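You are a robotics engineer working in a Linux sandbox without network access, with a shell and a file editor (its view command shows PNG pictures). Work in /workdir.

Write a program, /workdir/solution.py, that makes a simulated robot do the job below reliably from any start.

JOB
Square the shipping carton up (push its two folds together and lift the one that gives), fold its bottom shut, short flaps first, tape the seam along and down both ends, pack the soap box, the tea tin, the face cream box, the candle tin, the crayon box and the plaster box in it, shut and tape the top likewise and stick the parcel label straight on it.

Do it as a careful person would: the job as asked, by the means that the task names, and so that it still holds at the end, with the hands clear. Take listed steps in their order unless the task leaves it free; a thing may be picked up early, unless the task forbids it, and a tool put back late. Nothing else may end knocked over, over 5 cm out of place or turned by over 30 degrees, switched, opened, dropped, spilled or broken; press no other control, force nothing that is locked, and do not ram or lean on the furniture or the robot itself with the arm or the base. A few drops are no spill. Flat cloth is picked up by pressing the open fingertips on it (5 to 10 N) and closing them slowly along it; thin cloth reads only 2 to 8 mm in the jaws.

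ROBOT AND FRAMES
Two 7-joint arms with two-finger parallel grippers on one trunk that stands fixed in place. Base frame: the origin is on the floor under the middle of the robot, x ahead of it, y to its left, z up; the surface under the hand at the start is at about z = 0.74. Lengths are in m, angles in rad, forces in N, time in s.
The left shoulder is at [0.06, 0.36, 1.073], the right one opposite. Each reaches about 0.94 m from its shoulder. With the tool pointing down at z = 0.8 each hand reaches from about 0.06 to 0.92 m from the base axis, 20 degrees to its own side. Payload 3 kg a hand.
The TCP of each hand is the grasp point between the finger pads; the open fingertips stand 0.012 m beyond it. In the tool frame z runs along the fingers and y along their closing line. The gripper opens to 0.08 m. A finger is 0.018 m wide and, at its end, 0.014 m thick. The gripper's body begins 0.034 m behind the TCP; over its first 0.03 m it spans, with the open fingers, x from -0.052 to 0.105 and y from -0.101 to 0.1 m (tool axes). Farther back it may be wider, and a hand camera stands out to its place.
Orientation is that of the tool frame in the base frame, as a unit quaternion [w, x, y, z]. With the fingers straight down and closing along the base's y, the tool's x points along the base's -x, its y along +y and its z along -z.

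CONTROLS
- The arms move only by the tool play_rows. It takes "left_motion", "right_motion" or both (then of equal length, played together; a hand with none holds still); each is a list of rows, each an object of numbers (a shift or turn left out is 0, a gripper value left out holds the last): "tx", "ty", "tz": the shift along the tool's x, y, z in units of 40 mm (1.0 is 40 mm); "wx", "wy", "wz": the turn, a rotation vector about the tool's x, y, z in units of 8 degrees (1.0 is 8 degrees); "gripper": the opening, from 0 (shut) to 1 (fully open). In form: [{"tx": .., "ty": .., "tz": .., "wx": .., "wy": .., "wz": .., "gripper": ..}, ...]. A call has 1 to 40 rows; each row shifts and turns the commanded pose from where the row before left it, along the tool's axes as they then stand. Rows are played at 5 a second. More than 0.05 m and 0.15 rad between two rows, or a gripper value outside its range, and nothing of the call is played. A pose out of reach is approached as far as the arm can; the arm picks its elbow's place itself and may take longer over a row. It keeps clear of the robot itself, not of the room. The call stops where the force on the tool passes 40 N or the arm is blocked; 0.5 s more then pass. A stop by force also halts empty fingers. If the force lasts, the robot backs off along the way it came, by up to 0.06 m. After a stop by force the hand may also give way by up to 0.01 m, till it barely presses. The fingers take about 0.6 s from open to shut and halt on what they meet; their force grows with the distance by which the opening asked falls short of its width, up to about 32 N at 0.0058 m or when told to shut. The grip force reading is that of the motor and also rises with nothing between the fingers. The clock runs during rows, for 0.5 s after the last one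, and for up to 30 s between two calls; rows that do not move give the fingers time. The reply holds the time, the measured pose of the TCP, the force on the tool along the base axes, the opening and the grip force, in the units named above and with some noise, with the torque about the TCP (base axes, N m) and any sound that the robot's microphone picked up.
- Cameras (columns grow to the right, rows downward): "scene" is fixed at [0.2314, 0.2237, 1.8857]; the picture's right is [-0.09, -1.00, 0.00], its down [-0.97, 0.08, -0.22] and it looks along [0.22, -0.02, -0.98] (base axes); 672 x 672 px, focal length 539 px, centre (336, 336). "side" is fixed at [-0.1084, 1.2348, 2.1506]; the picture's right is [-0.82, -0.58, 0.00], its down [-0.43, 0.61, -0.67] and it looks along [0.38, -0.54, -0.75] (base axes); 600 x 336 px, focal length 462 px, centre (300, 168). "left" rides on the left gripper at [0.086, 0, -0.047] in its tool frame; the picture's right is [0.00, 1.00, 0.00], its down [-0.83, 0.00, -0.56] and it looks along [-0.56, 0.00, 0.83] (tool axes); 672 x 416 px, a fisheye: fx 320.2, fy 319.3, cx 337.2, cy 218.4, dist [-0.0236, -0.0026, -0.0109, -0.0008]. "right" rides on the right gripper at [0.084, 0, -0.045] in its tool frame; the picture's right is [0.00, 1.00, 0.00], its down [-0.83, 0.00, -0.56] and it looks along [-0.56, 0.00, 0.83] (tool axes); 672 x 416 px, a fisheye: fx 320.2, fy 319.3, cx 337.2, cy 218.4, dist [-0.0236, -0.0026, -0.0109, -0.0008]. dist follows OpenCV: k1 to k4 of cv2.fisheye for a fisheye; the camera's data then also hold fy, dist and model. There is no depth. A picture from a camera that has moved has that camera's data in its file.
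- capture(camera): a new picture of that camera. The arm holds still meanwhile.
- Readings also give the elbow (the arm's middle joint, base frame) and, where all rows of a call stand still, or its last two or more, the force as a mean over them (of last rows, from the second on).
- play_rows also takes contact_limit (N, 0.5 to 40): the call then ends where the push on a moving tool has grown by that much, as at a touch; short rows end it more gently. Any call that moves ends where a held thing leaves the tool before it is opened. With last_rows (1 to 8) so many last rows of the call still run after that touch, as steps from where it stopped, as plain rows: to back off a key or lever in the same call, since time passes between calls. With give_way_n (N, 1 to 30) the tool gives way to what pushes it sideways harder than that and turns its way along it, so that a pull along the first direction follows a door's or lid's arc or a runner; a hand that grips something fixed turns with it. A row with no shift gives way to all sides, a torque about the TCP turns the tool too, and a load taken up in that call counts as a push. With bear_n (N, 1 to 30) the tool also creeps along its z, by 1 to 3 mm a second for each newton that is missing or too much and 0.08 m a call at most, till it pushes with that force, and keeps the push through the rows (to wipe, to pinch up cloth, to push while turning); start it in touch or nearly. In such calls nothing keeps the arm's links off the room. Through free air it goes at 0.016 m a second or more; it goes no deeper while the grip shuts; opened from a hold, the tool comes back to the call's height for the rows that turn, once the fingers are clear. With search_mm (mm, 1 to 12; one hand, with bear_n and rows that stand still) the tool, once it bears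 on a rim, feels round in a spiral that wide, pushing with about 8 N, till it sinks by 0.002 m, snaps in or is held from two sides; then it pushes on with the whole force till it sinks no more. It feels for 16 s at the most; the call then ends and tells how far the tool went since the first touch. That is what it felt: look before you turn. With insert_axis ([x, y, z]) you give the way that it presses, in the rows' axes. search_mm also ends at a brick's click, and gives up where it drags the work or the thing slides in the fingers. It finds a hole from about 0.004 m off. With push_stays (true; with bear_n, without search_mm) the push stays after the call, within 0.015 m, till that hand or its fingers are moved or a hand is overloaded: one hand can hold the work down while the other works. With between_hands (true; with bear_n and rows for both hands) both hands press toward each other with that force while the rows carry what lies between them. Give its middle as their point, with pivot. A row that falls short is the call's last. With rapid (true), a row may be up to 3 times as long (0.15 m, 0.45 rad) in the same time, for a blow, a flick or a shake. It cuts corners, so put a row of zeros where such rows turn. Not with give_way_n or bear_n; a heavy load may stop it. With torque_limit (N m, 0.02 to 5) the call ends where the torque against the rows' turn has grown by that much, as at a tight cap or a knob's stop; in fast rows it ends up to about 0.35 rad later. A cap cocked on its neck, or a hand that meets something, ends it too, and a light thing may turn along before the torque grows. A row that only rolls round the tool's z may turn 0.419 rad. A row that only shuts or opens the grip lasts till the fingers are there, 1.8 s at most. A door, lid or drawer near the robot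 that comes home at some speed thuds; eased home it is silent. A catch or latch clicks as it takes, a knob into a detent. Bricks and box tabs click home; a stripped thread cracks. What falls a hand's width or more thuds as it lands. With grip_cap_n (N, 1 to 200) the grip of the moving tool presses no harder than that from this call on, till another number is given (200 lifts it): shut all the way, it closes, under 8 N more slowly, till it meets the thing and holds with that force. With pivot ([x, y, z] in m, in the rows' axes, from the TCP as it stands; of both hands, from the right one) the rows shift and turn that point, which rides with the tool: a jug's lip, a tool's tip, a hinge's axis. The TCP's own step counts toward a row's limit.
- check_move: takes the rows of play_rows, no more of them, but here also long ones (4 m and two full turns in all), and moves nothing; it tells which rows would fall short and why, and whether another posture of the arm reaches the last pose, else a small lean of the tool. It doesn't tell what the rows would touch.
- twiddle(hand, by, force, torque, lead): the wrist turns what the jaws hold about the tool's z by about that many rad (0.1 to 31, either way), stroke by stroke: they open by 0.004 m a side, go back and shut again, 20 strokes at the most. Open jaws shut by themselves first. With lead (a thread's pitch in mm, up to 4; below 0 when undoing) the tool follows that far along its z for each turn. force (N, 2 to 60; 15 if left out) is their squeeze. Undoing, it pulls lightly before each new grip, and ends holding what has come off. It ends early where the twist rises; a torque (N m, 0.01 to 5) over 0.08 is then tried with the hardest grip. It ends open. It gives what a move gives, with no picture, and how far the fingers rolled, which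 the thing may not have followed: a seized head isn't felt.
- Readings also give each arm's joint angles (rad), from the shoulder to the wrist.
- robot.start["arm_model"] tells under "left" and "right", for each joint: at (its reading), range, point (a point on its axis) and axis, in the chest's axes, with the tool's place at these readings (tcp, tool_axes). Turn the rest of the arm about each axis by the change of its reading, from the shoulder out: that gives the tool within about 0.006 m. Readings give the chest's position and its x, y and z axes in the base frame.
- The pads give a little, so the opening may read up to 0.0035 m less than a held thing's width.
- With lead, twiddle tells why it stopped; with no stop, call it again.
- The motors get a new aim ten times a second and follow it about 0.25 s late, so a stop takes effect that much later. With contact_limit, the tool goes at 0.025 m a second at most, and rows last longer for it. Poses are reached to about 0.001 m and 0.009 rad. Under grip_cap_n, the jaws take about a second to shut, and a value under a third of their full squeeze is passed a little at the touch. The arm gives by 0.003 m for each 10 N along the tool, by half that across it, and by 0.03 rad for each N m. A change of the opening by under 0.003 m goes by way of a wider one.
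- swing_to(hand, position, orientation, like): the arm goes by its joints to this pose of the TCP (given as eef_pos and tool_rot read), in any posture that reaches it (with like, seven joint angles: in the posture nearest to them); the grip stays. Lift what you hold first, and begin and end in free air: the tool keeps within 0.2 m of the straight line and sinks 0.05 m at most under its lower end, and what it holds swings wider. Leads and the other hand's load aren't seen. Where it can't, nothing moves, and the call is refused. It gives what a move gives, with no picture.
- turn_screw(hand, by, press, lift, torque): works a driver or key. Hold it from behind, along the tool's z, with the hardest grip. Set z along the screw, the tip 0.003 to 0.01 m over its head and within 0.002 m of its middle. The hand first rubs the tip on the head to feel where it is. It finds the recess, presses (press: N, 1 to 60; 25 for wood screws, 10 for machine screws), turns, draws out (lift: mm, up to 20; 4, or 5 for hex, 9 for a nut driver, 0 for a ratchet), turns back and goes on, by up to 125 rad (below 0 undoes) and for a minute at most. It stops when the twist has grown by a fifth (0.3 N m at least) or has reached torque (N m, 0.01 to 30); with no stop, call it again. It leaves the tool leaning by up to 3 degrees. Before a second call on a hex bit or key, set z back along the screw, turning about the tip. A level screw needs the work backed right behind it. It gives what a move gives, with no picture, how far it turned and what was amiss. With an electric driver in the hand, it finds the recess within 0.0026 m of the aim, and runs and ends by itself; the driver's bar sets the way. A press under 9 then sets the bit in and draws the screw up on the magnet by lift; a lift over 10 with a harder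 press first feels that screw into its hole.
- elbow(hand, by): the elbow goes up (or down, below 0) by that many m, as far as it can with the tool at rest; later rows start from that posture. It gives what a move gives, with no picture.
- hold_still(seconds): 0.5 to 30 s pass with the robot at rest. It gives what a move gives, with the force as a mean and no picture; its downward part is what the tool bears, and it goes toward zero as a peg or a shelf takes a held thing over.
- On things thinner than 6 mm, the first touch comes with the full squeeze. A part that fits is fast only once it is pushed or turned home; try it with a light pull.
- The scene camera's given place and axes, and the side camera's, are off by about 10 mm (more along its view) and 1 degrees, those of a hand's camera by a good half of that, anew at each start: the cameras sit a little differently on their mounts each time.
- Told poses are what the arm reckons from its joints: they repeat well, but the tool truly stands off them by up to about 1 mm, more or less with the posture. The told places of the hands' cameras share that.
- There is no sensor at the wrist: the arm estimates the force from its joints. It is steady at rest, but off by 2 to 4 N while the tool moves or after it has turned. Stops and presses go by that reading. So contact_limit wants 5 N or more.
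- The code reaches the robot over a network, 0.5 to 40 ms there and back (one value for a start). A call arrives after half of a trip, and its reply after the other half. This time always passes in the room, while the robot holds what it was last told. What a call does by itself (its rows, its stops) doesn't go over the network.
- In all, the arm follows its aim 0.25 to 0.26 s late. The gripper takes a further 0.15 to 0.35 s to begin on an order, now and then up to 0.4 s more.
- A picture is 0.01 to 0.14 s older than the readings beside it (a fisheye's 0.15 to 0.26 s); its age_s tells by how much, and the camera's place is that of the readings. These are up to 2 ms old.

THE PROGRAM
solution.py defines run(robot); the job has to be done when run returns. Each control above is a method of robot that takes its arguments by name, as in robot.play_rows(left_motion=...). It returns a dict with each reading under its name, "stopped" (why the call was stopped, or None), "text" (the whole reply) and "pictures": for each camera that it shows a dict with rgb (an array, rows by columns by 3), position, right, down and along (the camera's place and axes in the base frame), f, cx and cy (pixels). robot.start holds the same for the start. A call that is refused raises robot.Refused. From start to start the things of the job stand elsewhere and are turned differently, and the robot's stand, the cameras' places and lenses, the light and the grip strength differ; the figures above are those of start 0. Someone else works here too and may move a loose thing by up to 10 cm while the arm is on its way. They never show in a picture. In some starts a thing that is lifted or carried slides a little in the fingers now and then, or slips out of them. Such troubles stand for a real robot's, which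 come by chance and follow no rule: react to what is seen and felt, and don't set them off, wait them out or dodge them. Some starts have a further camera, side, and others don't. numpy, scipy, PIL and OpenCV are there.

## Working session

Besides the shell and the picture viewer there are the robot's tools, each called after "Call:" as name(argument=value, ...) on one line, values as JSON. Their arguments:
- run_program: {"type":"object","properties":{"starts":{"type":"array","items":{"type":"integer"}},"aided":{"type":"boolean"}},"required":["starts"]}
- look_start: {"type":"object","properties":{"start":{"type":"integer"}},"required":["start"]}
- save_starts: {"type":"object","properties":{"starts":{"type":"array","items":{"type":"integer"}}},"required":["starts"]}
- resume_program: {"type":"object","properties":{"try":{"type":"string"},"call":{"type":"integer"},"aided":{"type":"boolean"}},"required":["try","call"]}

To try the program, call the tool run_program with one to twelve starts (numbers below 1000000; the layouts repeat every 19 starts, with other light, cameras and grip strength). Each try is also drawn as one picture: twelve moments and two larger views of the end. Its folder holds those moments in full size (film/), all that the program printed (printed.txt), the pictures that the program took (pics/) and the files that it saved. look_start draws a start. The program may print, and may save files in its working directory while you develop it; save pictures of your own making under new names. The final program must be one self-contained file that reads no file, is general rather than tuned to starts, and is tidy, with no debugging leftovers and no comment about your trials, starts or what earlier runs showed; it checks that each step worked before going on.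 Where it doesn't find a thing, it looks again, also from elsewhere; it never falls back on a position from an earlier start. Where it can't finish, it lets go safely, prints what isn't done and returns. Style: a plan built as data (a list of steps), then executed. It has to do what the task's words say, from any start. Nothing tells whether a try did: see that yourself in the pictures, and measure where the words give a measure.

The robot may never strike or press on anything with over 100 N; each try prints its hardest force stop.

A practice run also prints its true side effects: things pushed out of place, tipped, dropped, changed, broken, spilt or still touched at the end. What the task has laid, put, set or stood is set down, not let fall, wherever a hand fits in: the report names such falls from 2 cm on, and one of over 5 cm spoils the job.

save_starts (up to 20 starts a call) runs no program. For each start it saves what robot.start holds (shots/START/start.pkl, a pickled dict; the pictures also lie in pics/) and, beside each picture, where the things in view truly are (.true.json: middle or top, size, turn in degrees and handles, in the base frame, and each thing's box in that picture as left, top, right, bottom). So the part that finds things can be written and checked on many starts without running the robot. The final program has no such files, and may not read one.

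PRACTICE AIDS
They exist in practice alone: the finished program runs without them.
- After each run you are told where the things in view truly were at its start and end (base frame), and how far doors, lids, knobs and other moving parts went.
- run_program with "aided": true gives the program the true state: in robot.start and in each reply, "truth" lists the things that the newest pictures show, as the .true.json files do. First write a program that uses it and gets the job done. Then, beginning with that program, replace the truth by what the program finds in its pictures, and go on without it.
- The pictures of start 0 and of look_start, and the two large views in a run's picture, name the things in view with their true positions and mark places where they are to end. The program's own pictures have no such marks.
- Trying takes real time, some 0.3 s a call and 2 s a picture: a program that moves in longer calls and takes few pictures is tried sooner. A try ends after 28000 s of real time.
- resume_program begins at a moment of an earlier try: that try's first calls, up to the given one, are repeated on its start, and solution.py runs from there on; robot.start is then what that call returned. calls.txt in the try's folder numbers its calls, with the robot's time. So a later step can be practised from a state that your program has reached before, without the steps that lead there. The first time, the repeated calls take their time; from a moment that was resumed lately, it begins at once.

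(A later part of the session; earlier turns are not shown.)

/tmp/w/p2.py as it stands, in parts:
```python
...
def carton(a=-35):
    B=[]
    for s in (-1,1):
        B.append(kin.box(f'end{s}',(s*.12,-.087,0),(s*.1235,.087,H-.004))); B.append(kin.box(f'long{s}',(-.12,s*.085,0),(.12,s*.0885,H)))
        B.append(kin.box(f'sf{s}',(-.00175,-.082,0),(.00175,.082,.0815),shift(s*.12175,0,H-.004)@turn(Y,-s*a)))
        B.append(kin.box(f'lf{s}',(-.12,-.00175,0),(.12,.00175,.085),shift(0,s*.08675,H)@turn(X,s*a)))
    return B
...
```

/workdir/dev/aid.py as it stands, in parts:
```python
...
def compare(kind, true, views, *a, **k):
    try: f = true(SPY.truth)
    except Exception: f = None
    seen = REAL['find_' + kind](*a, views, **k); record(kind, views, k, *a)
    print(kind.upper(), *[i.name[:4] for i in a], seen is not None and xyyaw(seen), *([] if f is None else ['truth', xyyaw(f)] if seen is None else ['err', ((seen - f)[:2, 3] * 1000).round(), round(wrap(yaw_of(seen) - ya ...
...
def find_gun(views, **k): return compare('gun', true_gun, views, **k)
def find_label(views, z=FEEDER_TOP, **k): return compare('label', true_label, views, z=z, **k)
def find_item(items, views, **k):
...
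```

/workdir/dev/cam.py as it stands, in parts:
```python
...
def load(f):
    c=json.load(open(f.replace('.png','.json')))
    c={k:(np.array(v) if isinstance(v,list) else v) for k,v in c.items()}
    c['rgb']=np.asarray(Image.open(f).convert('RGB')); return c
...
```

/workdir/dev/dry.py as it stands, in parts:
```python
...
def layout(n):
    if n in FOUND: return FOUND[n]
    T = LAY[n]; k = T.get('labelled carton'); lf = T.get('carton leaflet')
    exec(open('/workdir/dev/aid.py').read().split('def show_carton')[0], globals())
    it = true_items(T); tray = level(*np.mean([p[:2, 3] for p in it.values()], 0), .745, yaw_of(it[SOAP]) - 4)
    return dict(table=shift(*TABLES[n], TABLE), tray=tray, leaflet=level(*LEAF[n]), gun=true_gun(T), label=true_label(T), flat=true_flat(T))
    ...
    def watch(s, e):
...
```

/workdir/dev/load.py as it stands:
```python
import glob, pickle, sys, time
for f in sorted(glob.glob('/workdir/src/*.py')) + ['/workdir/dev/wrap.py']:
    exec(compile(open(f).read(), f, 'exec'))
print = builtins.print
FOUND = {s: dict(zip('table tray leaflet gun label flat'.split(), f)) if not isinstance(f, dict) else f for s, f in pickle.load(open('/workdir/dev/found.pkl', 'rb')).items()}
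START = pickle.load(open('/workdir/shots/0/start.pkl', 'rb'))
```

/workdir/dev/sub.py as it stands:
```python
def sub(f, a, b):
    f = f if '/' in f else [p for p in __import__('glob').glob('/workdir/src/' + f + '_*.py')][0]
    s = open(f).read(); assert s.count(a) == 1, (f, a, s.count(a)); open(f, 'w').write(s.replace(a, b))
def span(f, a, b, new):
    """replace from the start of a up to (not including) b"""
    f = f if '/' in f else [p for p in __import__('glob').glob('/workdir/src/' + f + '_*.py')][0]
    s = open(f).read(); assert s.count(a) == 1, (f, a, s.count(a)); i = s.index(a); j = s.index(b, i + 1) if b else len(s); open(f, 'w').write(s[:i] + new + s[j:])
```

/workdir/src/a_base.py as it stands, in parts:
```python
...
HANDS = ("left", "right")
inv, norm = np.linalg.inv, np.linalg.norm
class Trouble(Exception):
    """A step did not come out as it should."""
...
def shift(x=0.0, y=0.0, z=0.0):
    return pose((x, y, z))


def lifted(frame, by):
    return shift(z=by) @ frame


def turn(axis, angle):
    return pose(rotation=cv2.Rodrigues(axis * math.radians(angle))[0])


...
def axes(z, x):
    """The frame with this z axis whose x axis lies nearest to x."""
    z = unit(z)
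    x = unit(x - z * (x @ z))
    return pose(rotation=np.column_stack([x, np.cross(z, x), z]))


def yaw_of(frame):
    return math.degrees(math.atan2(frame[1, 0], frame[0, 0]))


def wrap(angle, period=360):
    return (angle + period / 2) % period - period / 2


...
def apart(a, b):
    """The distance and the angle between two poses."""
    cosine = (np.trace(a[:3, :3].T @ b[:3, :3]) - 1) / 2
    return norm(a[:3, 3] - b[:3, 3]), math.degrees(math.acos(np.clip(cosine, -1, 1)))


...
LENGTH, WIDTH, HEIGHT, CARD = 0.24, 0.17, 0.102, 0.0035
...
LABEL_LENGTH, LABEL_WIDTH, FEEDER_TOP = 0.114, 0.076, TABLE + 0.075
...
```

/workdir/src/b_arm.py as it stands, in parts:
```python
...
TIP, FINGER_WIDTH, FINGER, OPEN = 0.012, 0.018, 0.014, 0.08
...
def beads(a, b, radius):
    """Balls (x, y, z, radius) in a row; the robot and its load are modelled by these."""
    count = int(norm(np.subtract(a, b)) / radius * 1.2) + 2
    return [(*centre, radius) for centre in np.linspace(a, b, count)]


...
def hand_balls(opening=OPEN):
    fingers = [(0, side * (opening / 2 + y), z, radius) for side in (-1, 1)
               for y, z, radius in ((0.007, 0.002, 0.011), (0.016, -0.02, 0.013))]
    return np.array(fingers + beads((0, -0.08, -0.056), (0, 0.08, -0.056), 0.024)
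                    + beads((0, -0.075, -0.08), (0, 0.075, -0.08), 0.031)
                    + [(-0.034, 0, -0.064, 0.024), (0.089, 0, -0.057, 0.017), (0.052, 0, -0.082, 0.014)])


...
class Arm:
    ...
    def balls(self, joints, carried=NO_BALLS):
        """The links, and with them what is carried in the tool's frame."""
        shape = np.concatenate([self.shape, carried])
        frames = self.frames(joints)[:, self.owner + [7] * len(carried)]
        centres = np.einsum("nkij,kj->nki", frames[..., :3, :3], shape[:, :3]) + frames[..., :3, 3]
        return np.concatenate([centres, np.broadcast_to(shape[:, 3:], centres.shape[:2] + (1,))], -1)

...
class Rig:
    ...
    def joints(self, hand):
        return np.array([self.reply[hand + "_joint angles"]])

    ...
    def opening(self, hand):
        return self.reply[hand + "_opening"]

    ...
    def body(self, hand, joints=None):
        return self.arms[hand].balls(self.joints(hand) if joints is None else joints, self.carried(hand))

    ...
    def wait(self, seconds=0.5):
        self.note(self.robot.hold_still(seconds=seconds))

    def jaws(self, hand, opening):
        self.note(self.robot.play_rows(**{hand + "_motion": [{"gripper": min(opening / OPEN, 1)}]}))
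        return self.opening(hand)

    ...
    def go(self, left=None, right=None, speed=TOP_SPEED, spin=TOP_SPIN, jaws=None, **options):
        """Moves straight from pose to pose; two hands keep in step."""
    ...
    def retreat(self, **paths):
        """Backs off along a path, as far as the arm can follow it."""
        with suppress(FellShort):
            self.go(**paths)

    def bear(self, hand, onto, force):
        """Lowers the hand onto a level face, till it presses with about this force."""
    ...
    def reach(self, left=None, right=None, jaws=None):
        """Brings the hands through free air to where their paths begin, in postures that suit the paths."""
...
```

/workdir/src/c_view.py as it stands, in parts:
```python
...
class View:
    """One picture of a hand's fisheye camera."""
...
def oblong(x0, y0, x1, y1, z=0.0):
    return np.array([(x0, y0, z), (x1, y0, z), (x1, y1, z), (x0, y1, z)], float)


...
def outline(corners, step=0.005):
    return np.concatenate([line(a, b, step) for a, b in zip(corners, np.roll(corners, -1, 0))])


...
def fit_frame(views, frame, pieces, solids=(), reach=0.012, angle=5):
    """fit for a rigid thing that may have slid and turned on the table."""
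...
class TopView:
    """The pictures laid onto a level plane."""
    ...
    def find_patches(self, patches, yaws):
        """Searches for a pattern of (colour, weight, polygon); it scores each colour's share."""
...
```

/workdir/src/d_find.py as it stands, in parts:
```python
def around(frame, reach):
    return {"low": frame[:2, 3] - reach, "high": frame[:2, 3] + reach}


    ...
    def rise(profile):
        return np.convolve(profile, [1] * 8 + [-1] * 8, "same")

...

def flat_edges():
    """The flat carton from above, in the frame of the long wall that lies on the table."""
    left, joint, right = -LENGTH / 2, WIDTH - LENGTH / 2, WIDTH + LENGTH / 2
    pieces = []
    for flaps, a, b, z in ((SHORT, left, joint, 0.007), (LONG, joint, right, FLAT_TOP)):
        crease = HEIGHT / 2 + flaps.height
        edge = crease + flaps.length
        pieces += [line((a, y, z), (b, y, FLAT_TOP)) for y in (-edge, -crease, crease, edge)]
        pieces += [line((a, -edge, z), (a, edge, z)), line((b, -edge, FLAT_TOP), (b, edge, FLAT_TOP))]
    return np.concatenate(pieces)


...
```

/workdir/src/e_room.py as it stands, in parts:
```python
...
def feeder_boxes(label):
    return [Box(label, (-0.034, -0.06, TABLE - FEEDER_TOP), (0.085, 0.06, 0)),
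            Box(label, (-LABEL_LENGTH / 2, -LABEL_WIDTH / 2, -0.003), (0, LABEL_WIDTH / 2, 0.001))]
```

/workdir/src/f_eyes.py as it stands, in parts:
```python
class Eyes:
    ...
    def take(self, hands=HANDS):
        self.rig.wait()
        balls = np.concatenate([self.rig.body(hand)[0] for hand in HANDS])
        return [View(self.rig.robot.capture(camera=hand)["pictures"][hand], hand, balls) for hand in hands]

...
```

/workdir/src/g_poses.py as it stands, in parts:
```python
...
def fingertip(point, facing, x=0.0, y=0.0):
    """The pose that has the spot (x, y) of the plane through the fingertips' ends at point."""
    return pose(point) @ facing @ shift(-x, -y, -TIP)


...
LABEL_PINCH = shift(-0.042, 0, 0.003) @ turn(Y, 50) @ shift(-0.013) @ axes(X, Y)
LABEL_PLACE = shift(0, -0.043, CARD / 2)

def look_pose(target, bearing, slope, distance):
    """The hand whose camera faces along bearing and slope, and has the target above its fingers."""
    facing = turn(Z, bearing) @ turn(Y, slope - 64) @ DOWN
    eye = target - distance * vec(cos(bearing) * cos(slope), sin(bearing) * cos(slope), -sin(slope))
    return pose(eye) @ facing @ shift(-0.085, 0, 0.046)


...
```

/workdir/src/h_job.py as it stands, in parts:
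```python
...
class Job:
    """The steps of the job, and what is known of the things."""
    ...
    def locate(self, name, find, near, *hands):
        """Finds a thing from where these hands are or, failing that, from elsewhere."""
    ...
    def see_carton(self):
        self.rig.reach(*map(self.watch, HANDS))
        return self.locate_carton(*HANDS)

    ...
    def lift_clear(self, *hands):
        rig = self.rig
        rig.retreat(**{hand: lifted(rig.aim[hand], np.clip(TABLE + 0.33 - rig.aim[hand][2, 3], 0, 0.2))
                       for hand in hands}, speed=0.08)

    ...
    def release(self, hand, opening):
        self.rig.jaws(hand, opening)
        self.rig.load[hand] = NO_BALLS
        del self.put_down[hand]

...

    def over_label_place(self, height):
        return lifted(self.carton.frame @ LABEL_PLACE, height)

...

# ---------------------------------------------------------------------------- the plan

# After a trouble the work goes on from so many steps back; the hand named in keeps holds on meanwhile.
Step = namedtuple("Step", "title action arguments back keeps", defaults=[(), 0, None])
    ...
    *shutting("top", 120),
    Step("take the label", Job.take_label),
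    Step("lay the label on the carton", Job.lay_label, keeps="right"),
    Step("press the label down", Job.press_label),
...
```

View /workdir/pics/m.png

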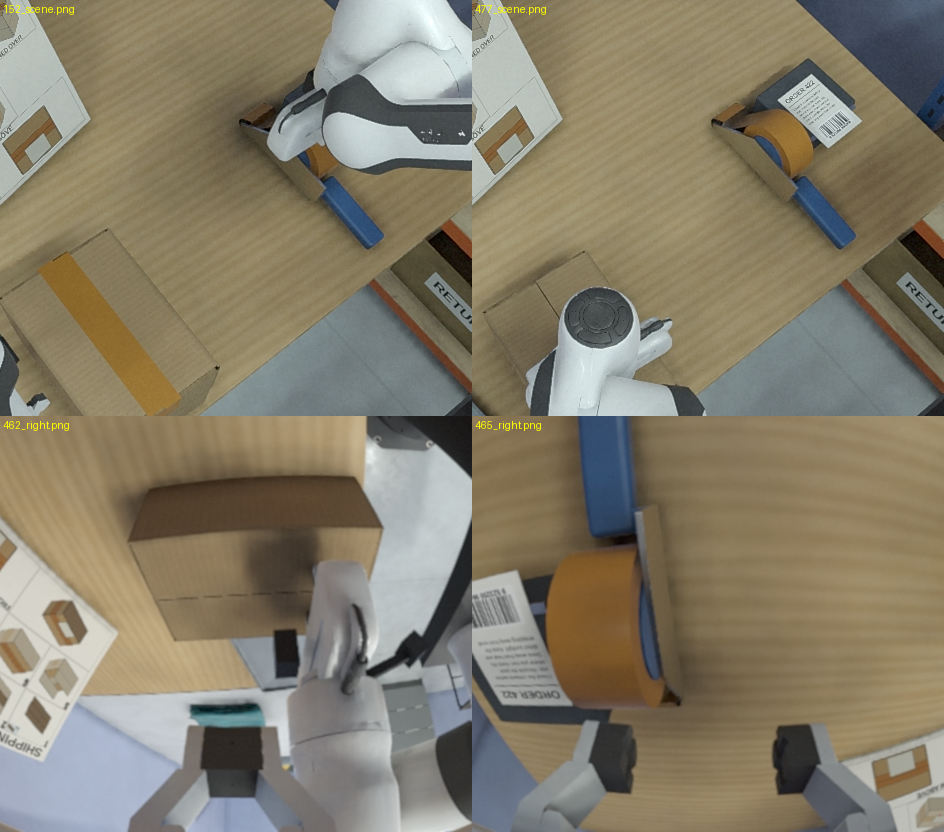

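```bash
cd /workdir && cat dev/sub.py; cat > /tmp/e.py <<'E'
exec(open('dev/sub.py').read())
span('h','    def over_label_place(self, height):','''

# ---------------------------------------------------------------------------- the plan''','''    def label_place(self):
        return self.carton.frame @ LABEL_PLACE

    def see_label(self, *hands, raised=0.0):
        place = self.label_place()
        return self.locate("label", lambda views: find_label(views, place[2, 3], raised, **around(place, 0.14)),
                           place, *hands)

    def take_label(self):
        """Peels the label off the feeder by the end that stands out."""
        rig, self.carton_home = self.rig, None
        if "right" in self.put_down:
            if rig.opening("right") > 0.0001:
                return
            self.release("right", 0.036)
        rig.reach(self.watch("left"), look_pose(self.label[:3, 3], -45, 64, 0.22), jaws={"right": 0.036})
        self.label = self.locate("label", lambda views: find_label(views, **around(self.label, 0.2)),
                                 self.label, "right")
        rig.room["feeder"], self.pinch = feeder_boxes(self.label), LABEL_PINCH
        over, before, grip, peeled = (self.label @ shift(x, 0, z) @ LABEL_PINCH
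                                      for x, z in ((-0.04, 0.06), (-0.04, 0), (0, 0), (-0.07, 0.07)))
        rig.reach(right=[over, before, grip])
        rig.go(right=before)
        rig.go(right=grip, speed=0.08)
        rig.jaws("right", 0)
        rig.load["right"] = np.array(beads((0, 0, 0.03), (0, 0, 0.09), 0.04))
        self.put_down["right"] = lambda: self.lower_label(self.label)
        rig.go(right=[peeled, lifted(peeled, 0.06)], speed=0.06)

    def lower_label(self, place):
        """Lowers the label till all of it lies on the place but the end that is held."""
        over, low = (lifted(place @ self.pinch, z) for z in (0.13, LABEL_RAISED))
        self.rig.reach(right=[over, low])
        self.rig.go(right=low, speed=0.08)

    def offer_label(self):
        """Tries the label on the carton, to see how it lies in the fingers."""
        place = self.label_place()
        self.lower_label(place)
        self.rig.reach(left=look_pose(place[:3, 3], yaw_of(place) - 105, 58, 0.27))
        label = self.see_label("left", raised=LABEL_RAISED)
        if np.greater(apart(label, place), (0.015, 2.5)).any():
            self.pinch = inv(label) @ place @ self.pinch
            raise Trouble("the label lies askew")

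    def lay_label(self):
        """The left hand pins the label's far end on the carton before the right one lets go."""
        rig, place = self.rig, self.label_place()
        if "right" in self.put_down:
            pin = place @ fingertip((0.042, 0, 0), turn(Y, 25) @ axes(-Z, X), x=FINGER_WIDTH / 2)
            rig.reach(left=[lifted(pin, 0.06), pin], jaws={"left": 0.02})
            rig.bear("left", pin, 6)
            self.release("right", 0.006)
        rig.retreat(right=[place @ shift(*by) @ self.pinch for by in ((-0.03, 0, 0.03), (-0.06, -0.06, 0.08))],
                    speed=0.06)

    def press_label(self):
        """Smooths the label from its middle outward, by opening the fingers on it."""
        rig = self.rig
        rig.reach(right=self.watch("right", 0.42))
        for y in (0, -0.025, 0.025):
            spot = self.label_place() @ fingertip((0, y, 0), axes(-Z, Y))
            rig.rise("left", by=0.02, jaws={"left": 0})
            rig.reach(left=[lifted(spot, 0.015), spot])
            rig.bear("left", spot, 8)
            rig.jaws("left", OPEN)
        rig.rise("left")

    def check_label(self):
        label = inv(self.see_carton().frame) @ self.see_label(*HANDS)
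        if abs(wrap(yaw_of(label), 180)) > 6 or abs(label[1, 3]) > (WIDTH - LABEL_WIDTH) / 2 + 2 * CARD:
            self.flaws.append("get the label straight on the top")
''')
sub('h','''    Step("take the label", Job.take_label),
    Step("lay the label on the carton", Job.lay_label, keeps="right"),''','''    Step("take the label", Job.take_label, keeps="right"),
    Step("hold it straight over the carton", Job.offer_label, back=1, keeps="right"),
    Step("lay it on the carton", Job.lay_label, keeps="right"),''')
sub('g','LABEL_PLACE = shift(0, -0.043, CARD / 2)','LABEL_PLACE, LABEL_RAISED = shift(0, -0.043, CARD / 2), 0.016')
span('d','def find_label','def flat_edges','''def find_label(views, z=FEEDER_TOP, raised=0.0, **area):
    """The label's middle, with x along it and pointing away from the robot.  Its near end may be raised."""
    a, b = LABEL_LENGTH / 2, LABEL_WIDTH / 2
    paper, surroundings = oblong(-a, -b, a, b), oblong(-a - 0.014, -b - 0.014, a + 0.014, b + 0.014)
    feeder = [("dark", 0.5, oblong(-0.03, y, 0.08, y + 0.016)) for y in (-0.058, 0.042) if z == FEEDER_TOP]
    colour, least = ("white", 1.2) if feeder else ("grey", 0.35)
    frame, score = TopView(views, z, **area).find_patches(
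        [(colour, 2, paper), (colour, -1.7, surroundings), *feeder], range(-90, 90, 6))
    edges = outline(paper, 0.003)
    edges[..., 2] = np.interp(edges[..., 0], (-a, -0.03, 0.03), (2 * raised, raised, 0))
    frame, quality = fit_frame(views, frame, edges, reach=0.008 + raised / 2)
    return frame if score > least and quality > 0.3 else None


''')
sub('f','np.concatenate([self.rig.body(hand)[0] for hand in HANDS])','np.concatenate([rig.arms[h].balls(rig.joints(h), hand_balls(rig.opening(h)))[0] for h in HANDS])')
sub('f','''        self.rig.wait()
''','''        rig = self.rig
        rig.wait()
''')
sub('f','View(self.rig.robot','View(rig.robot')
s=open('dev/aid.py').read()
s=s.replace('''def find_label(views, z=FEEDER_TOP, **k): return compare('label', true_label, views, z=z, **k)''','''def find_label(views, z=FEEDER_TOP, raised=0.0, **k):
    r = compare('label', true_label, views, z=z, raised=raised, **k)
    return JOB.label_place() if raised and globals().get('BLIND_LABEL') else r''')
open('dev/aid.py','w').write(s)
E
python3 /tmp/e.py; cat dev/dry.py | head -80; cat dev/dryall
```

```text
def sub(f, a, b):
    f = f if '/' in f else [p for p in __import__('glob').glob('/workdir/src/' + f + '_*.py')][0]
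    s = open(f).read(); assert s.count(a) == 1, (f, a, s.count(a)); open(f, 'w').write(s.replace(a, b))
def span(f, a, b, new):
    """replace from the start of a up to (not including) b"""
    f = f if '/' in f else [p for p in __import__('glob').glob('/workdir/src/' + f + '_*.py')][0]
    s = open(f).read(); assert s.count(a) == 1, (f, a, s.count(a)); i = s.index(a); j = s.index(b, i + 1) if b else len(s); open(f, 'w').write(s[:i] + new + s[j:])
"""dry.py [-v] starts: the plan on a kinematic robot, with things where they are expected"""
import sys, os; sys.path.insert(0, '/workdir/dev'); from fake import Fake
exec(open('/workdir/dev/load.py').read())
LAY = pickle.load(open('/workdir/dev/layouts.pkl', 'rb')); V = '-v' in sys.argv
exec(open('/workdir/dev/exe.py').read()); ANG = {}
def layout(n):
    if n in FOUND: return FOUND[n]
    T = LAY[n]; k = T.get('labelled carton'); lf = T.get('carton leaflet')
    exec(open('/workdir/dev/aid.py').read().split('def show_carton')[0], globals())
    it = true_items(T); tray = level(*np.mean([p[:2, 3] for p in it.values()], 0), .745, yaw_of(it[SOAP]) - 4)
    return dict(table=shift(*TABLES[n], TABLE), tray=tray, leaflet=level(*LEAF[n]), gun=true_gun(T), label=true_label(T), flat=true_flat(T))
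def dry(n):
    f = layout(n); T = LAY[n]; worst = {}; cur = [None]
    def watch(s, e):
        for h, err in e.items():
            b = job.rig.arms[h].balls(s.q[h][None], np.concatenate([hand_balls(s.op[h]), job.rig.load[h] * (1, 1, 1, .4 if h == 'left' or 'label' in cur[0] else 1)]))[0]
            o = HANDS[h == 'left']; ob = job.rig.arms[o].balls(s.q[o][None], np.concatenate([hand_balls(s.op[o]), job.rig.load[o]]))[0]
            vals = {h[0] + ' miss': .004 - np.max(err), 'arms': spacing(b, ob) - .005, **{h[0] + ' ' + k: clearance(b[12:], v) + (.003 if k == 'table' else 0 if k == 'items' else -.005) for k, v in job.rig.room.items() if v and k != 'carton' and not (k == 'tray' and 'pack' in cur[0]) and not (k == 'gun' and 'tape gun' in cur[0] and 'reach' not in cur[0]) and not (k == 'feeder' and 'label' in cur[0])}}
            for k, v in vals.items():
                if v < worst.get(k, (0,))[0]:
                    own = job.rig.arms[h].owner + [7] * 99; tag = ''
                    if k == 'arms': i, j = np.unravel_index((norm(b[:, None, :3] - ob[:, :3], axis=-1) - b[:, None, 3] - ob[:, 3]).argmin(), (len(b), len(ob))); tag = f'{h[0]}{own[i]}-{own[j]}'
                    elif 'miss' not in k: tag = own[12 + np.min([x.distance(b[12:, :3]) - b[12:, 3] for x in job.rig.room[k[2:]]], 0).argmin()]
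                    worst[k] = (round(float(v), 3), tag, *[fr.lineno for fr in traceback.extract_stack() if 'h_job' in fr.filename])
    r = Fake(n, watch); job = Job(r)
    job.eyes.take = lambda *h: job.rig.wait() or [0, 0]; job.eyes.calibrate = job.eyes.corrected = lambda v: v
    items = {i.name: i._replace(place=level(*T[i.name]['centre'][:2], TRAY_FLOOR, 0 if i.shape == 'tin' else T[i.name]['yaw'])) for i in ITEMS}
    globals().update(TopView=lambda *a: 0, find_carton=lambda v, g, *o: g, handle_share=lambda *v: 1, untaped=lambda *a: [], share_inside=lambda *a: 1, fit_item=lambda i, v, p, r: (i, 1), find_item=lambda i, *a, **k: items[i[0].name],
                     **{'find_' + n: lambda *a, n=n, **k: f[n] if getattr(job, n) is None else getattr(job, n) for n in f})
    globals()['find_label'] = lambda v, z=None, **k: f['label'] if z is None else job.over_label_place(z - job.over_label_place(0)[2, 3])
    job.rig.force = lambda h: vec(0, 10 * own_side(h), 20) * r.calls
    jaws = job.rig.jaws; way0 = job.rig.way
    def way(h, *a):
        w = way0(h, *a)
        if '-w' in sys.argv and (w.swings or w.strain > .03): print('    way', h, [fr.lineno for fr in traceback.extract_stack() if 'h_job' in fr.filename], f'strain {w.strain:.2f}', 'SWING' if w.swings else '', w.trail[0].round(2), w.trail[-1].round(2))
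        return w
    job.rig.way = way
    def fake_jaws(h, o):
        if o == 0: o = .022 if 'take the tape' in cur[0] else step.arguments[0].size[1] if 'pack' in cur[0] else .003 if 'bring' in cur[0] else 0
        return jaws(h, o)
    job.rig.jaws = fake_jaws; go0 = job.rig.go
    job.rig.go = lambda *a, **k: go0(*a, **k)
    first, last = (int(os.environ.get(k, v)) for k, v in (('F', 0), ('L', 99)))
    for k, step in list(enumerate(PLAN))[first:last + 1]:
        if k == first and k: s, (r.q, r.op, r.aim) = pickle.load(open(f'/tmp/w/s{n}_{k}', 'rb')); restore(job, s); job.rig.wait()
        pickle.dump((state_of(job), (r.q, r.op, r.aim)), open(f'/tmp/w/s{n}_{k}', 'wb'))
        cur[0] = step.title; worst.clear(); t, sw, c = r.t, r.swings, time.process_time()
        try: step.action(job, *step.arguments); msg = ''
        except Trouble as e: msg = 'TROUBLE ' + str(e) + ' @' + str([fr.lineno for fr in traceback.extract_tb(sys.exc_info()[2]) if 'h_job' in fr.filename])
        bad = {k: v for k, v in worst.items() if v[0] < -.002}
        if V or bad or msg: print(n, k, step.title, f't={r.t - t:.0f} swings={r.swings - sw} cpu={time.process_time() - c:.1f}', bad or '', msg, xyyaw(job.carton.frame if job.carton else job.flat))
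        if msg: break
    print(n, f'total t={r.t:.0f} swings={r.swings} calls={r.calls}', 'edge', f['table'][0, 3].round(2), 'work', xyyaw(job.work_spot()), flush=True)
    return job
if __name__ == '__main__':
    for n in [int(a) for a in sys.argv[1:] if a[0] != '-']: job = dry(n)
#!/bin/bash
export OMP_NUM_THREADS=1; cd /workdir; A=(); B=(); k=0
for s in "$@"; do if [ $((k%2)) = 0 ]; then A+=($s); else B+=($s); fi; k=$((k+1)); done
python3 dev/dry.py ${A[@]} > /tmp/w/o1 2>&1 & python3 dev/dry.py ${B[@]} > /tmp/w/o2 2>&1; wait; cat /tmp/w/o1 /tmp/w/o2 | cut -c1-200
```

```bash
cd /workdir && sed -i "s/lambda v, z=None, \*\*k: f\['label'\] if z is None else job.over_label_place(z - job.over_label_place(0)\[2, 3\])/lambda v, z=None, r=0, **k: f['label'] if z is None else job.label_place()/" dev/dry.py && F=33 dev/dryall 0 3 7 12; echo "BLIND_LABEL = 1" > /tmp/blind.py; ./build dev/wrap.py dev/aid.py dev/exe.py /tmp/blind.py; sed -i 's|/STOP\|^TAPE|/STOP.*changed by as much/ \&\& k>=17 \&\& k<=22 {next} /STOP\|^TAPE|' dev/sum; dev/sum 063_start41 | head -5
```

```text
0 total t=64 swings=3 calls=42 edge 0.25 work (0.376,0.144,14)
7 total t=63 swings=2 calls=42 edge 0.35 work (0.410,0.140,11)
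3 total t=62 swings=4 calls=44 edge 0.45 work (0.564,0.034,-8)
12 total t=59 swings=0 calls=37 edge 0.4 work (0.494,0.090,1)
2357 solution.py
--- 063_start41
0: LABEL (.692,-.483,10) err [ 1. -2.] 0
2: CARTON (.510,.012,-80) sk 3 [0 0 0 0] moved [21. 0.] err [1. 0.] 0 0 0
11: #131 play3 t=260.5 R(.586,-.332,.781) F(0,-1,-3) o21.8 M.1 | bluet@r=16,0,12,18,12 STOP stopped in row 3 (right hand): the force on the tool changed by as much as was asked; the commande
12: TAPE [] 0000233334444444 999999999999 8977778877860000
```

Call:
run_program(starts=[42,43,44,45], aided=true)

```text
start 42: the program ran to its end; ended at 883 s after 547 calls; force stops 0; side effects: none; picture: runs/064_start42/film.png
truly, at the start (base frame, m): shipping carton middle [0.602, 0.168, 0.742], turned -97.0 degrees; soap box middle [0.665, 0.491, 0.758], turned 11.0 degrees; shipping carton inside top [0.558, 0.173, 0.828], turned -97.0 degrees; tea tin middle [0.764, 0.504, 0.765], turned 28.0 degrees; face cream box middle [0.863, 0.518, 0.765], turned 4.0 degrees; candle tin middle [0.677, 0.405, 0.761], turned -27.0 degrees; crayon box middle [0.776, 0.419, 0.754], turned 6.0 degrees; plaster box middle [0.875, 0.433, 0.757], turned 12.0 degrees; parcel label middle [0.722, -0.429, 0.815], turned -79.0 degrees; shipping carton back wall middle [0.582, -0.001, 0.752], turned to 178.0 degrees (shut 90.0, open 0.0); shipping carton back bottom flap middle [0.488, 0.01, 0.752], turned to 0.0 degrees (shut 90.0, open 0.0); shipping carton back top flap middle [0.675, -0.012, 0.752], turned to 0.0 degrees (shut 90.0, open 0.0); blue tape gun middle [0.66, -0.26, 0.769], turned -1.0 degrees; shipping carton front bottom flap middle [0.509, 0.179, 0.742], turned to 0.0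 degrees (shut 90.0, open 0.0); shipping carton front top flap middle [0.695, 0.156, 0.742], turned to 0.0 degrees (shut 90.0, open 0.0); shipping carton left wall middle [0.606, 0.203, 0.749], turned to 2.0 degrees (shut 90.0, open 0.0)
truly, at the end (base frame, m): shipping carton middle [0.59, 0.115, 0.792], turned -6.0 degrees; soap box middle [0.66, -0.024, 0.761], turned 76.0 degrees; shipping carton inside top [0.58, 0.029, 0.748], turned -6.0 degrees; tea tin middle [0.674, 0.06, 0.768], turned 17.0 degrees; face cream box middle [0.499, 0.078, 0.768], turned 70.0 degrees; candle tin middle [0.585, 0.065, 0.76], turned -19.0 degrees; crayon box middle [0.488, -0.004, 0.757], turned 92.0 degrees; plaster box middle [0.576, -0.012, 0.756], turned -97.0 degrees; parcel label middle [0.574, -0.014, 0.845], turned -95.0 degrees; shipping carton back top flap middle [0.578, -0.015, 0.843], turned to 90.1 degrees (shut 90.0, open 0.0); shipping carton front top flap middle [0.585, 0.072, 0.843], turned to 90.1 degrees (shut 90.0, open 0.0); shipping carton left top flap middle [0.504, 0.038, 0.839], turned to 89.8 degrees (shut 90.0, open 0.0); shipping carton back wall middle [0.573, -0.058, 0.792], turned to 90.9 degrees (shut 90.0, open 0.0); shipping carton left wall middle [0.461, 0.042, 0.792], turned to 89.1 degrees (shut 90.0, open 0.0); shipping carton right top flap middle [0.66, 0.019, 0.839], turned to 89.8 degrees (shut 90.0, open 0.0); shipping carton left bottom flap middle [0.504, 0.038, 0.745], turned to 89.7 degrees (shut 90.0, open 0.0)
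truly, parts that move: shipping carton back wall turns from 90 (shut) to 0 (open) degrees: 178 at the start, 45 to 178 on the way, 90.9 at the end; shipping carton back bottom flap turns from 90 (shut) to 0 (open) degrees: 0 at the start, -1.4 to 90.3 on the way, 90 at the end; shipping carton back top flap turns from 90 (shut) to 0 (open) degrees: 0 at the start, -84.6 to 90.3 on the way, 90.1 at the end; shipping carton front bottom flap turns from 90 (shut) to 0 (open) degrees: 0 at the start, -1.8 to 90.3 on the way, 90 at the end; shipping carton front top flap turns from 90 (shut) to 0 (open) degrees: 0 at the start, -86.7 to 90.3 on the way, 90.1 at the end; shipping carton left wall turns from 90 (shut) to 0 (open) degrees: 2 at the start, 2 to 135 on the way, 89.1 at the end; shipping carton left bottom flap turns from 90 (shut) to 0 (open) degrees: 0 at the start, 0 to 126 on the way, 89.7 at the end; shipping carton left top flap turns from 90 (shut) to 0 (open) degrees: 0 at the start, -90.9 to 115.7 on the way, 89.8 at the end
trouble 18 #215 pack:2048>stow:2004 the tea tin is not between the fingers
trouble 22 #355 pack:2048>stow:2004 the plaster box is not between the fingers
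flaws [] left 0

start 43: the program ran to its end; ended at 1043 s after 611 calls; force stops 0; side effects: none; picture: runs/064_start43/film.png
truly, at the start (base frame, m): shipping carton middle [0.583, 0.26, 0.742], turned -90.0 degrees; soap box middle [0.706, 0.693, 0.758], turned -45.0 degrees; shipping carton inside top [0.538, 0.26, 0.828], turned -90.0 degrees; tea tin middle [0.773, 0.619, 0.765], turned -28.0 degrees; face cream box middle [0.84, 0.545, 0.765], turned -52.0 degrees; candle tin middle [0.642, 0.635, 0.761], turned -83.0 degrees; crayon box middle [0.709, 0.561, 0.754], turned -50.0 degrees; plaster box middle [0.776, 0.487, 0.757], turned -44.0 degrees; parcel label middle [0.632, -0.28, 0.815], turned -90.0 degrees; shipping carton back bottom flap middle [0.489, 0.09, 0.752], turned to 0.0 degrees (shut 90.0, open 0.0); shipping carton back wall middle [0.583, 0.09, 0.752], turned to 178.0 degrees (shut 90.0, open 0.0); blue tape gun middle [0.598, -0.125, 0.769], turned 0.0 degrees; shipping carton back top flap middle [0.677, 0.09, 0.752], turned to 0.0 degrees (shut 90.0, open 0.0); shipping carton front bottom flap middle [0.489, 0.26, 0.742], turned to 0.0 degrees (shut 90.0, open 0.0); shipping carton left bottom flap middle [0.493, 0.295, 0.749], turned to 0.0 degrees (shut 90.0, open 0.0); shipping carton left wall middle [0.583, 0.295, 0.749], turned to 2.0 degrees (shut 90.0, open 0.0)
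truly, at the end (base frame, m): shipping carton middle [0.528, 0.174, 0.792], turned -1.0 degrees; soap box middle [0.613, 0.05, 0.761], turned 89.0 degrees; tea tin middle [0.616, 0.126, 0.768], turned -23.0 degrees; face cream box middle [0.44, 0.13, 0.768], turned -16.0 degrees; candle tin middle [0.527, 0.123, 0.76], turned -84.0 degrees; crayon box middle [0.437, 0.05, 0.757], turned -90.0 degrees; plaster box middle [0.526, 0.048, 0.756], turned -91.0 degrees; parcel label middle [0.518, 0.043, 0.845], turned -92.0 degrees; shipping carton front top flap middle [0.527, 0.13, 0.843], turned to 90.1 degrees (shut 90.0, open 0.0); shipping carton back top flap middle [0.528, 0.043, 0.843], turned to 90.1 degrees (shut 90.0, open 0.0); shipping carton left top flap middle [0.449, 0.089, 0.839], turned to 89.8 degrees (shut 90.0, open 0.0); shipping carton back wall middle [0.527, 0.0, 0.792], turned to 90.8 degrees (shut 90.0, open 0.0); shipping carton left wall middle [0.406, 0.089, 0.792], turned to 89.2 degrees (shut 90.0, open 0.0); shipping carton right top flap middle [0.606, 0.084, 0.839], turned to 89.8 degrees (shut 90.0, open 0.0); shipping carton left bottom flap middle [0.449, 0.089, 0.745], turned to 89.7 degrees (shut 90.0, open 0.0); blue tape gun middle [0.612, -0.119, 0.769], turned 0.0 degrees
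truly, parts that move: shipping carton back bottom flap turns from 90 (shut) to 0 (open) degrees: 0 at the start, -1.4 to 90.3 on the way, 90 at the end; shipping carton back wall turns from 90 (shut) to 0 (open) degrees: 178 at the start, 45 to 178 on the way, 90.8 at the end; shipping carton back top flap turns from 90 (shut) to 0 (open) degrees: 0 at the start, -86.6 to 90.3 on the way, 90.1 at the end; shipping carton front bottom flap turns from 90 (shut) to 0 (open) degrees: 0 at the start, -1.4 to 90.3 on the way, 90 at the end; shipping carton left bottom flap turns from 90 (shut) to 0 (open) degrees: 0 at the start, 0 to 126.1 on the way, 89.7 at the end; shipping carton left wall turns from 90 (shut) to 0 (open) degrees: 2 at the start, 2 to 135 on the way, 89.2 at the end; shipping carton left top flap turns from 90 (shut) to 0 (open) degrees: 0 at the start, -89.7 to 115.6 on the way, 89.8 at the end; shipping carton front top flap turns from 90 (shut) to 0 (open) degrees: 0 at the start, -86.9 to 90.3 on the way, 90.1 at the end
trouble 17 #261 pack:2048>stow:2004 the soap box is not between the fingers
flaws [] left 0

start 44: the program ran to its end; ended at 540 s after 285 calls; force stops 1, the hardest at 40 N; side effects: parcel right is still touched; parcel right top is still touched; picture: runs/064_start44/film.png
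truly, at the start (base frame, m): shipping carton middle [0.483, 0.16, 0.742], turned -90.0 degrees; soap box middle [0.445, 0.473, 0.758], turned 41.0 degrees; shipping carton inside top [0.438, 0.16, 0.828], turned -90.0 degrees; tea tin middle [0.525, 0.534, 0.765], turned 58.0 degrees; face cream box middle [0.604, 0.595, 0.765], turned 34.0 degrees; candle tin middle [0.498, 0.405, 0.761], turned 3.0 degrees; crayon box middle [0.577, 0.466, 0.754], turned 36.0 degrees; plaster box middle [0.656, 0.527, 0.757], turned 42.0 degrees; parcel label middle [0.532, -0.38, 0.815], turned -90.0 degrees; shipping carton back top flap middle [0.577, -0.01, 0.752], turned to 0.0 degrees (shut 90.0, open 0.0); shipping carton back wall middle [0.483, -0.01, 0.752], turned to 178.0 degrees (shut 90.0, open 0.0); shipping carton front top flap middle [0.577, 0.16, 0.742], turned to 0.0 degrees (shut 90.0, open 0.0); shipping carton left top flap middle [0.573, 0.195, 0.749], turned to 0.0 degrees (shut 90.0, open 0.0); shipping carton left wall middle [0.483, 0.195, 0.749], turned to 2.0 degrees (shut 90.0, open 0.0); shipping carton back bottom flap middle [0.389, -0.01, 0.752], turned to 0.0 degrees (shut 90.0, open 0.0); shipping carton front bottom flap middle [0.389, 0.16, 0.742], turned to 0.0 degrees (shut 90.0, open 0.0)
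truly, at the end (base frame, m): shipping carton middle [0.223, 0.179, 0.855], turned -177.0 degrees; soap box middle [0.445, 0.473, 0.758], turned 41.0 degrees; shipping carton inside top [0.197, 0.092, 0.892], turned -177.0 degrees; tea tin middle [0.525, 0.534, 0.765], turned 58.0 degrees; face cream box middle [0.604, 0.595, 0.765], turned 34.0 degrees; candle tin middle [0.498, 0.405, 0.761], turned 3.0 degrees; crayon box middle [0.577, 0.466, 0.754], turned 36.0 degrees; plaster box middle [0.656, 0.527, 0.757], turned 42.0 degrees; parcel label middle [0.532, -0.38, 0.815], turned -90.0 degrees; shipping carton left bottom flap middle [0.253, 0.097, 0.942], turned to 89.7 degrees (shut 90.0, open 0.0); shipping carton left wall middle [0.316, 0.097, 0.934], turned to 87.7 degrees (shut 90.0, open 0.0); shipping carton back bottom flap middle [0.188, 0.049, 0.894], turned to 88.3 degrees (shut 90.0, open 0.0); shipping carton front bottom flap middle [0.191, 0.136, 0.896], turned to 88.1 degrees (shut 90.0, open 0.0); shipping carton back wall middle [0.223, 0.005, 0.856], turned to 92.3 degrees (shut 90.0, open 0.0); shipping carton left top flap middle [0.374, 0.097, 0.866], turned to 0.0 degrees (shut 90.0, open 0.0); shipping carton right bottom flap middle [0.133, 0.088, 0.84], turned to 89.7 degrees (shut 90.0, open 0.0)
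truly, parts that move: shipping carton back top flap turns from 90 (shut) to 0 (open) degrees: 0 at the start, 0 to 1.4 on the way, 0.7 at the end; shipping carton back wall turns from 90 (shut) to 0 (open) degrees: 178 at the start, 45 to 178 on the way, 92.3 at the end; shipping carton front top flap turns from 90 (shut) to 0 (open) degrees: 0 at the start, -0.2 to 0.7 on the way, 0.5 at the end; shipping carton left top flap turns from 90 (shut) to 0 (open) degrees: 0 at the start, 0 to 0 on the way, 0 at the end; shipping carton left wall turns from 90 (shut) to 0 (open) degrees: 2 at the start, 2 to 135.1 on the way, 87.7 at the end; shipping carton back bottom flap turns from 90 (shut) to 0 (open) degrees: 0 at the start, -1.4 to 90.3 on the way, 88.3 at the end; shipping carton front bottom flap turns from 90 (shut) to 0 (open) degrees: 0 at the start, -1.3 to 90.3 on the way, 88.1 at the end; shipping carton left bottom flap turns from 90 (shut) to 0 (open) degrees: 0 at the start, 0 to 128.2 on the way, 89.7 at the end
trouble 2 #38 square:1623>go:479 stopped in row 7 (left hand): the force on the tool passed its limit a
trouble 1 #53 lay_out:1601 the flat carton has not followed the hands
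trouble 12 #202 check_tape:1927>see_flaps_again:1490 the carton is not to be seen
flaws [] left 32

start 45: the program ran to its end; ended at 892 s after 518 calls; force stops 1, the hardest at 46 N; side effects: none; picture: runs/064_start45/film.png
truly, at the start (base frame, m): shipping carton middle [0.531, 0.157, 0.742], turned -74.0 degrees; soap box middle [0.704, 0.499, 0.758], turned -141.0 degrees; shipping carton inside top [0.488, 0.145, 0.828], turned -74.0 degrees; tea tin middle [0.623, 0.44, 0.765], turned -124.0 degrees; face cream box middle [0.543, 0.381, 0.765], turned -148.0 degrees; candle tin middle [0.653, 0.569, 0.761], turned -179.0 degrees; crayon box middle [0.573, 0.51, 0.754], turned -146.0 degrees; plaster box middle [0.492, 0.451, 0.757], turned -140.0 degrees; parcel label middle [0.61, -0.374, 0.815], turned -102.0 degrees; shipping carton back bottom flap middle [0.486, -0.032, 0.752], turned to 0.0 degrees (shut 90.0, open 0.0); shipping carton back wall middle [0.577, -0.007, 0.752], turned to 178.0 degrees (shut 90.0, open 0.0); shipping carton front bottom flap middle [0.441, 0.132, 0.742], turned to 0.0 degrees (shut 90.0, open 0.0); shipping carton left bottom flap middle [0.435, 0.167, 0.749], turned to 0.0 degrees (shut 90.0, open 0.0); shipping carton left wall middle [0.522, 0.191, 0.749], turned to 2.0 degrees (shut 90.0, open 0.0); shipping carton back top flap middle [0.667, 0.018, 0.752], turned to 0.0 degrees (shut 90.0, open 0.0); blue tape gun middle [0.542, -0.2, 0.769], turned 1.0 degrees
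truly, at the end (base frame, m): shipping carton middle [0.408, 0.207, 0.792], turned 12.0 degrees; soap box middle [0.519, 0.102, 0.761], turned 101.0 degrees; shipping carton inside top [0.426, 0.122, 0.748], turned 12.0 degrees; tea tin middle [0.505, 0.181, 0.768], turned -120.0 degrees; face cream box middle [0.333, 0.142, 0.768], turned 88.0 degrees; candle tin middle [0.419, 0.16, 0.76], turned -180.0 degrees; crayon box middle [0.348, 0.065, 0.757], turned -78.0 degrees; plaster box middle [0.436, 0.085, 0.756], turned -79.0 degrees; parcel label middle [0.537, -0.321, 0.74], turned 163.0 degrees; shipping carton front top flap middle [0.417, 0.165, 0.843], turned to 90.3 degrees (shut 90.0, open 0.0); shipping carton right top flap middle [0.503, 0.138, 0.839], turned to 90.0 degrees (shut 90.0, open 0.0); shipping carton left top flap middle [0.349, 0.107, 0.839], turned to 90.0 degrees (shut 90.0, open 0.0); shipping carton back top flap middle [0.435, 0.08, 0.843], turned to 90.2 degrees (shut 90.0, open 0.0); shipping carton right wall middle [0.545, 0.147, 0.792], turned to 89.7 degrees (shut 90.0, open 0.0); shipping carton front bottom flap middle [0.417, 0.165, 0.742], turned to 90.0 degrees (shut 90.0, open 0.0); shipping carton left wall middle [0.307, 0.098, 0.792], turned to 89.7 degrees (shut 90.0, open 0.0)
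truly, parts that move: shipping carton back bottom flap turns from 90 (shut) to 0 (open) degrees: 0 at the start, -1.4 to 90.3 on the way, 90 at the end; shipping carton back wall turns from 90 (shut) to 0 (open) degrees: 178 at the start, 45 to 178 on the way, 90.3 at the end; shipping carton front bottom flap turns from 90 (shut) to 0 (open) degrees: 0 at the start, -1.4 to 90.3 on the way, 90 at the end; shipping carton left bottom flap turns from 90 (shut) to 0 (open) degrees: 0 at the start, 0 to 123.7 on the way, 89.8 at the end; shipping carton left wall turns from 90 (shut) to 0 (open) degrees: 2 at the start, 2 to 135 on the way, 89.7 at the end; shipping carton back top flap turns from 90 (shut) to 0 (open) degrees: 0 at the start, -86.9 to 90.3 on the way, 90.2 at the end; shipping carton left top flap turns from 90 (shut) to 0 (open) degrees: 0 at the start, -90.2 to 115.3 on the way, 90 at the end; shipping carton right bottom flap turns from 90 (shut) to 0 (open) degrees: -0 at the start, -0 to 128.8 on the way, 89.7 at the end
trouble 21 #298 pack:2048>stow:2004 the crayon box is not between the fingers
trouble 26 #419 fold_long:1800>bear:497 stopped in row 2 (left hand): the force on the tool passed its limit a
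trouble 33 #488 take_label:2082>go:479 stopped in row 6 (right hand): the held thing left the tool; the comma
trouble 33 #500 take_label:2082>go:479 stopped in row 4 (right hand): the held thing left the tool; the comma
trouble 33 #509 take_label:2071>locate:1457 the right arm finds no clear way
trouble 33 #517 take_label:2071>locate:1457 the right arm finds no clear way
flaws [] left 5
```

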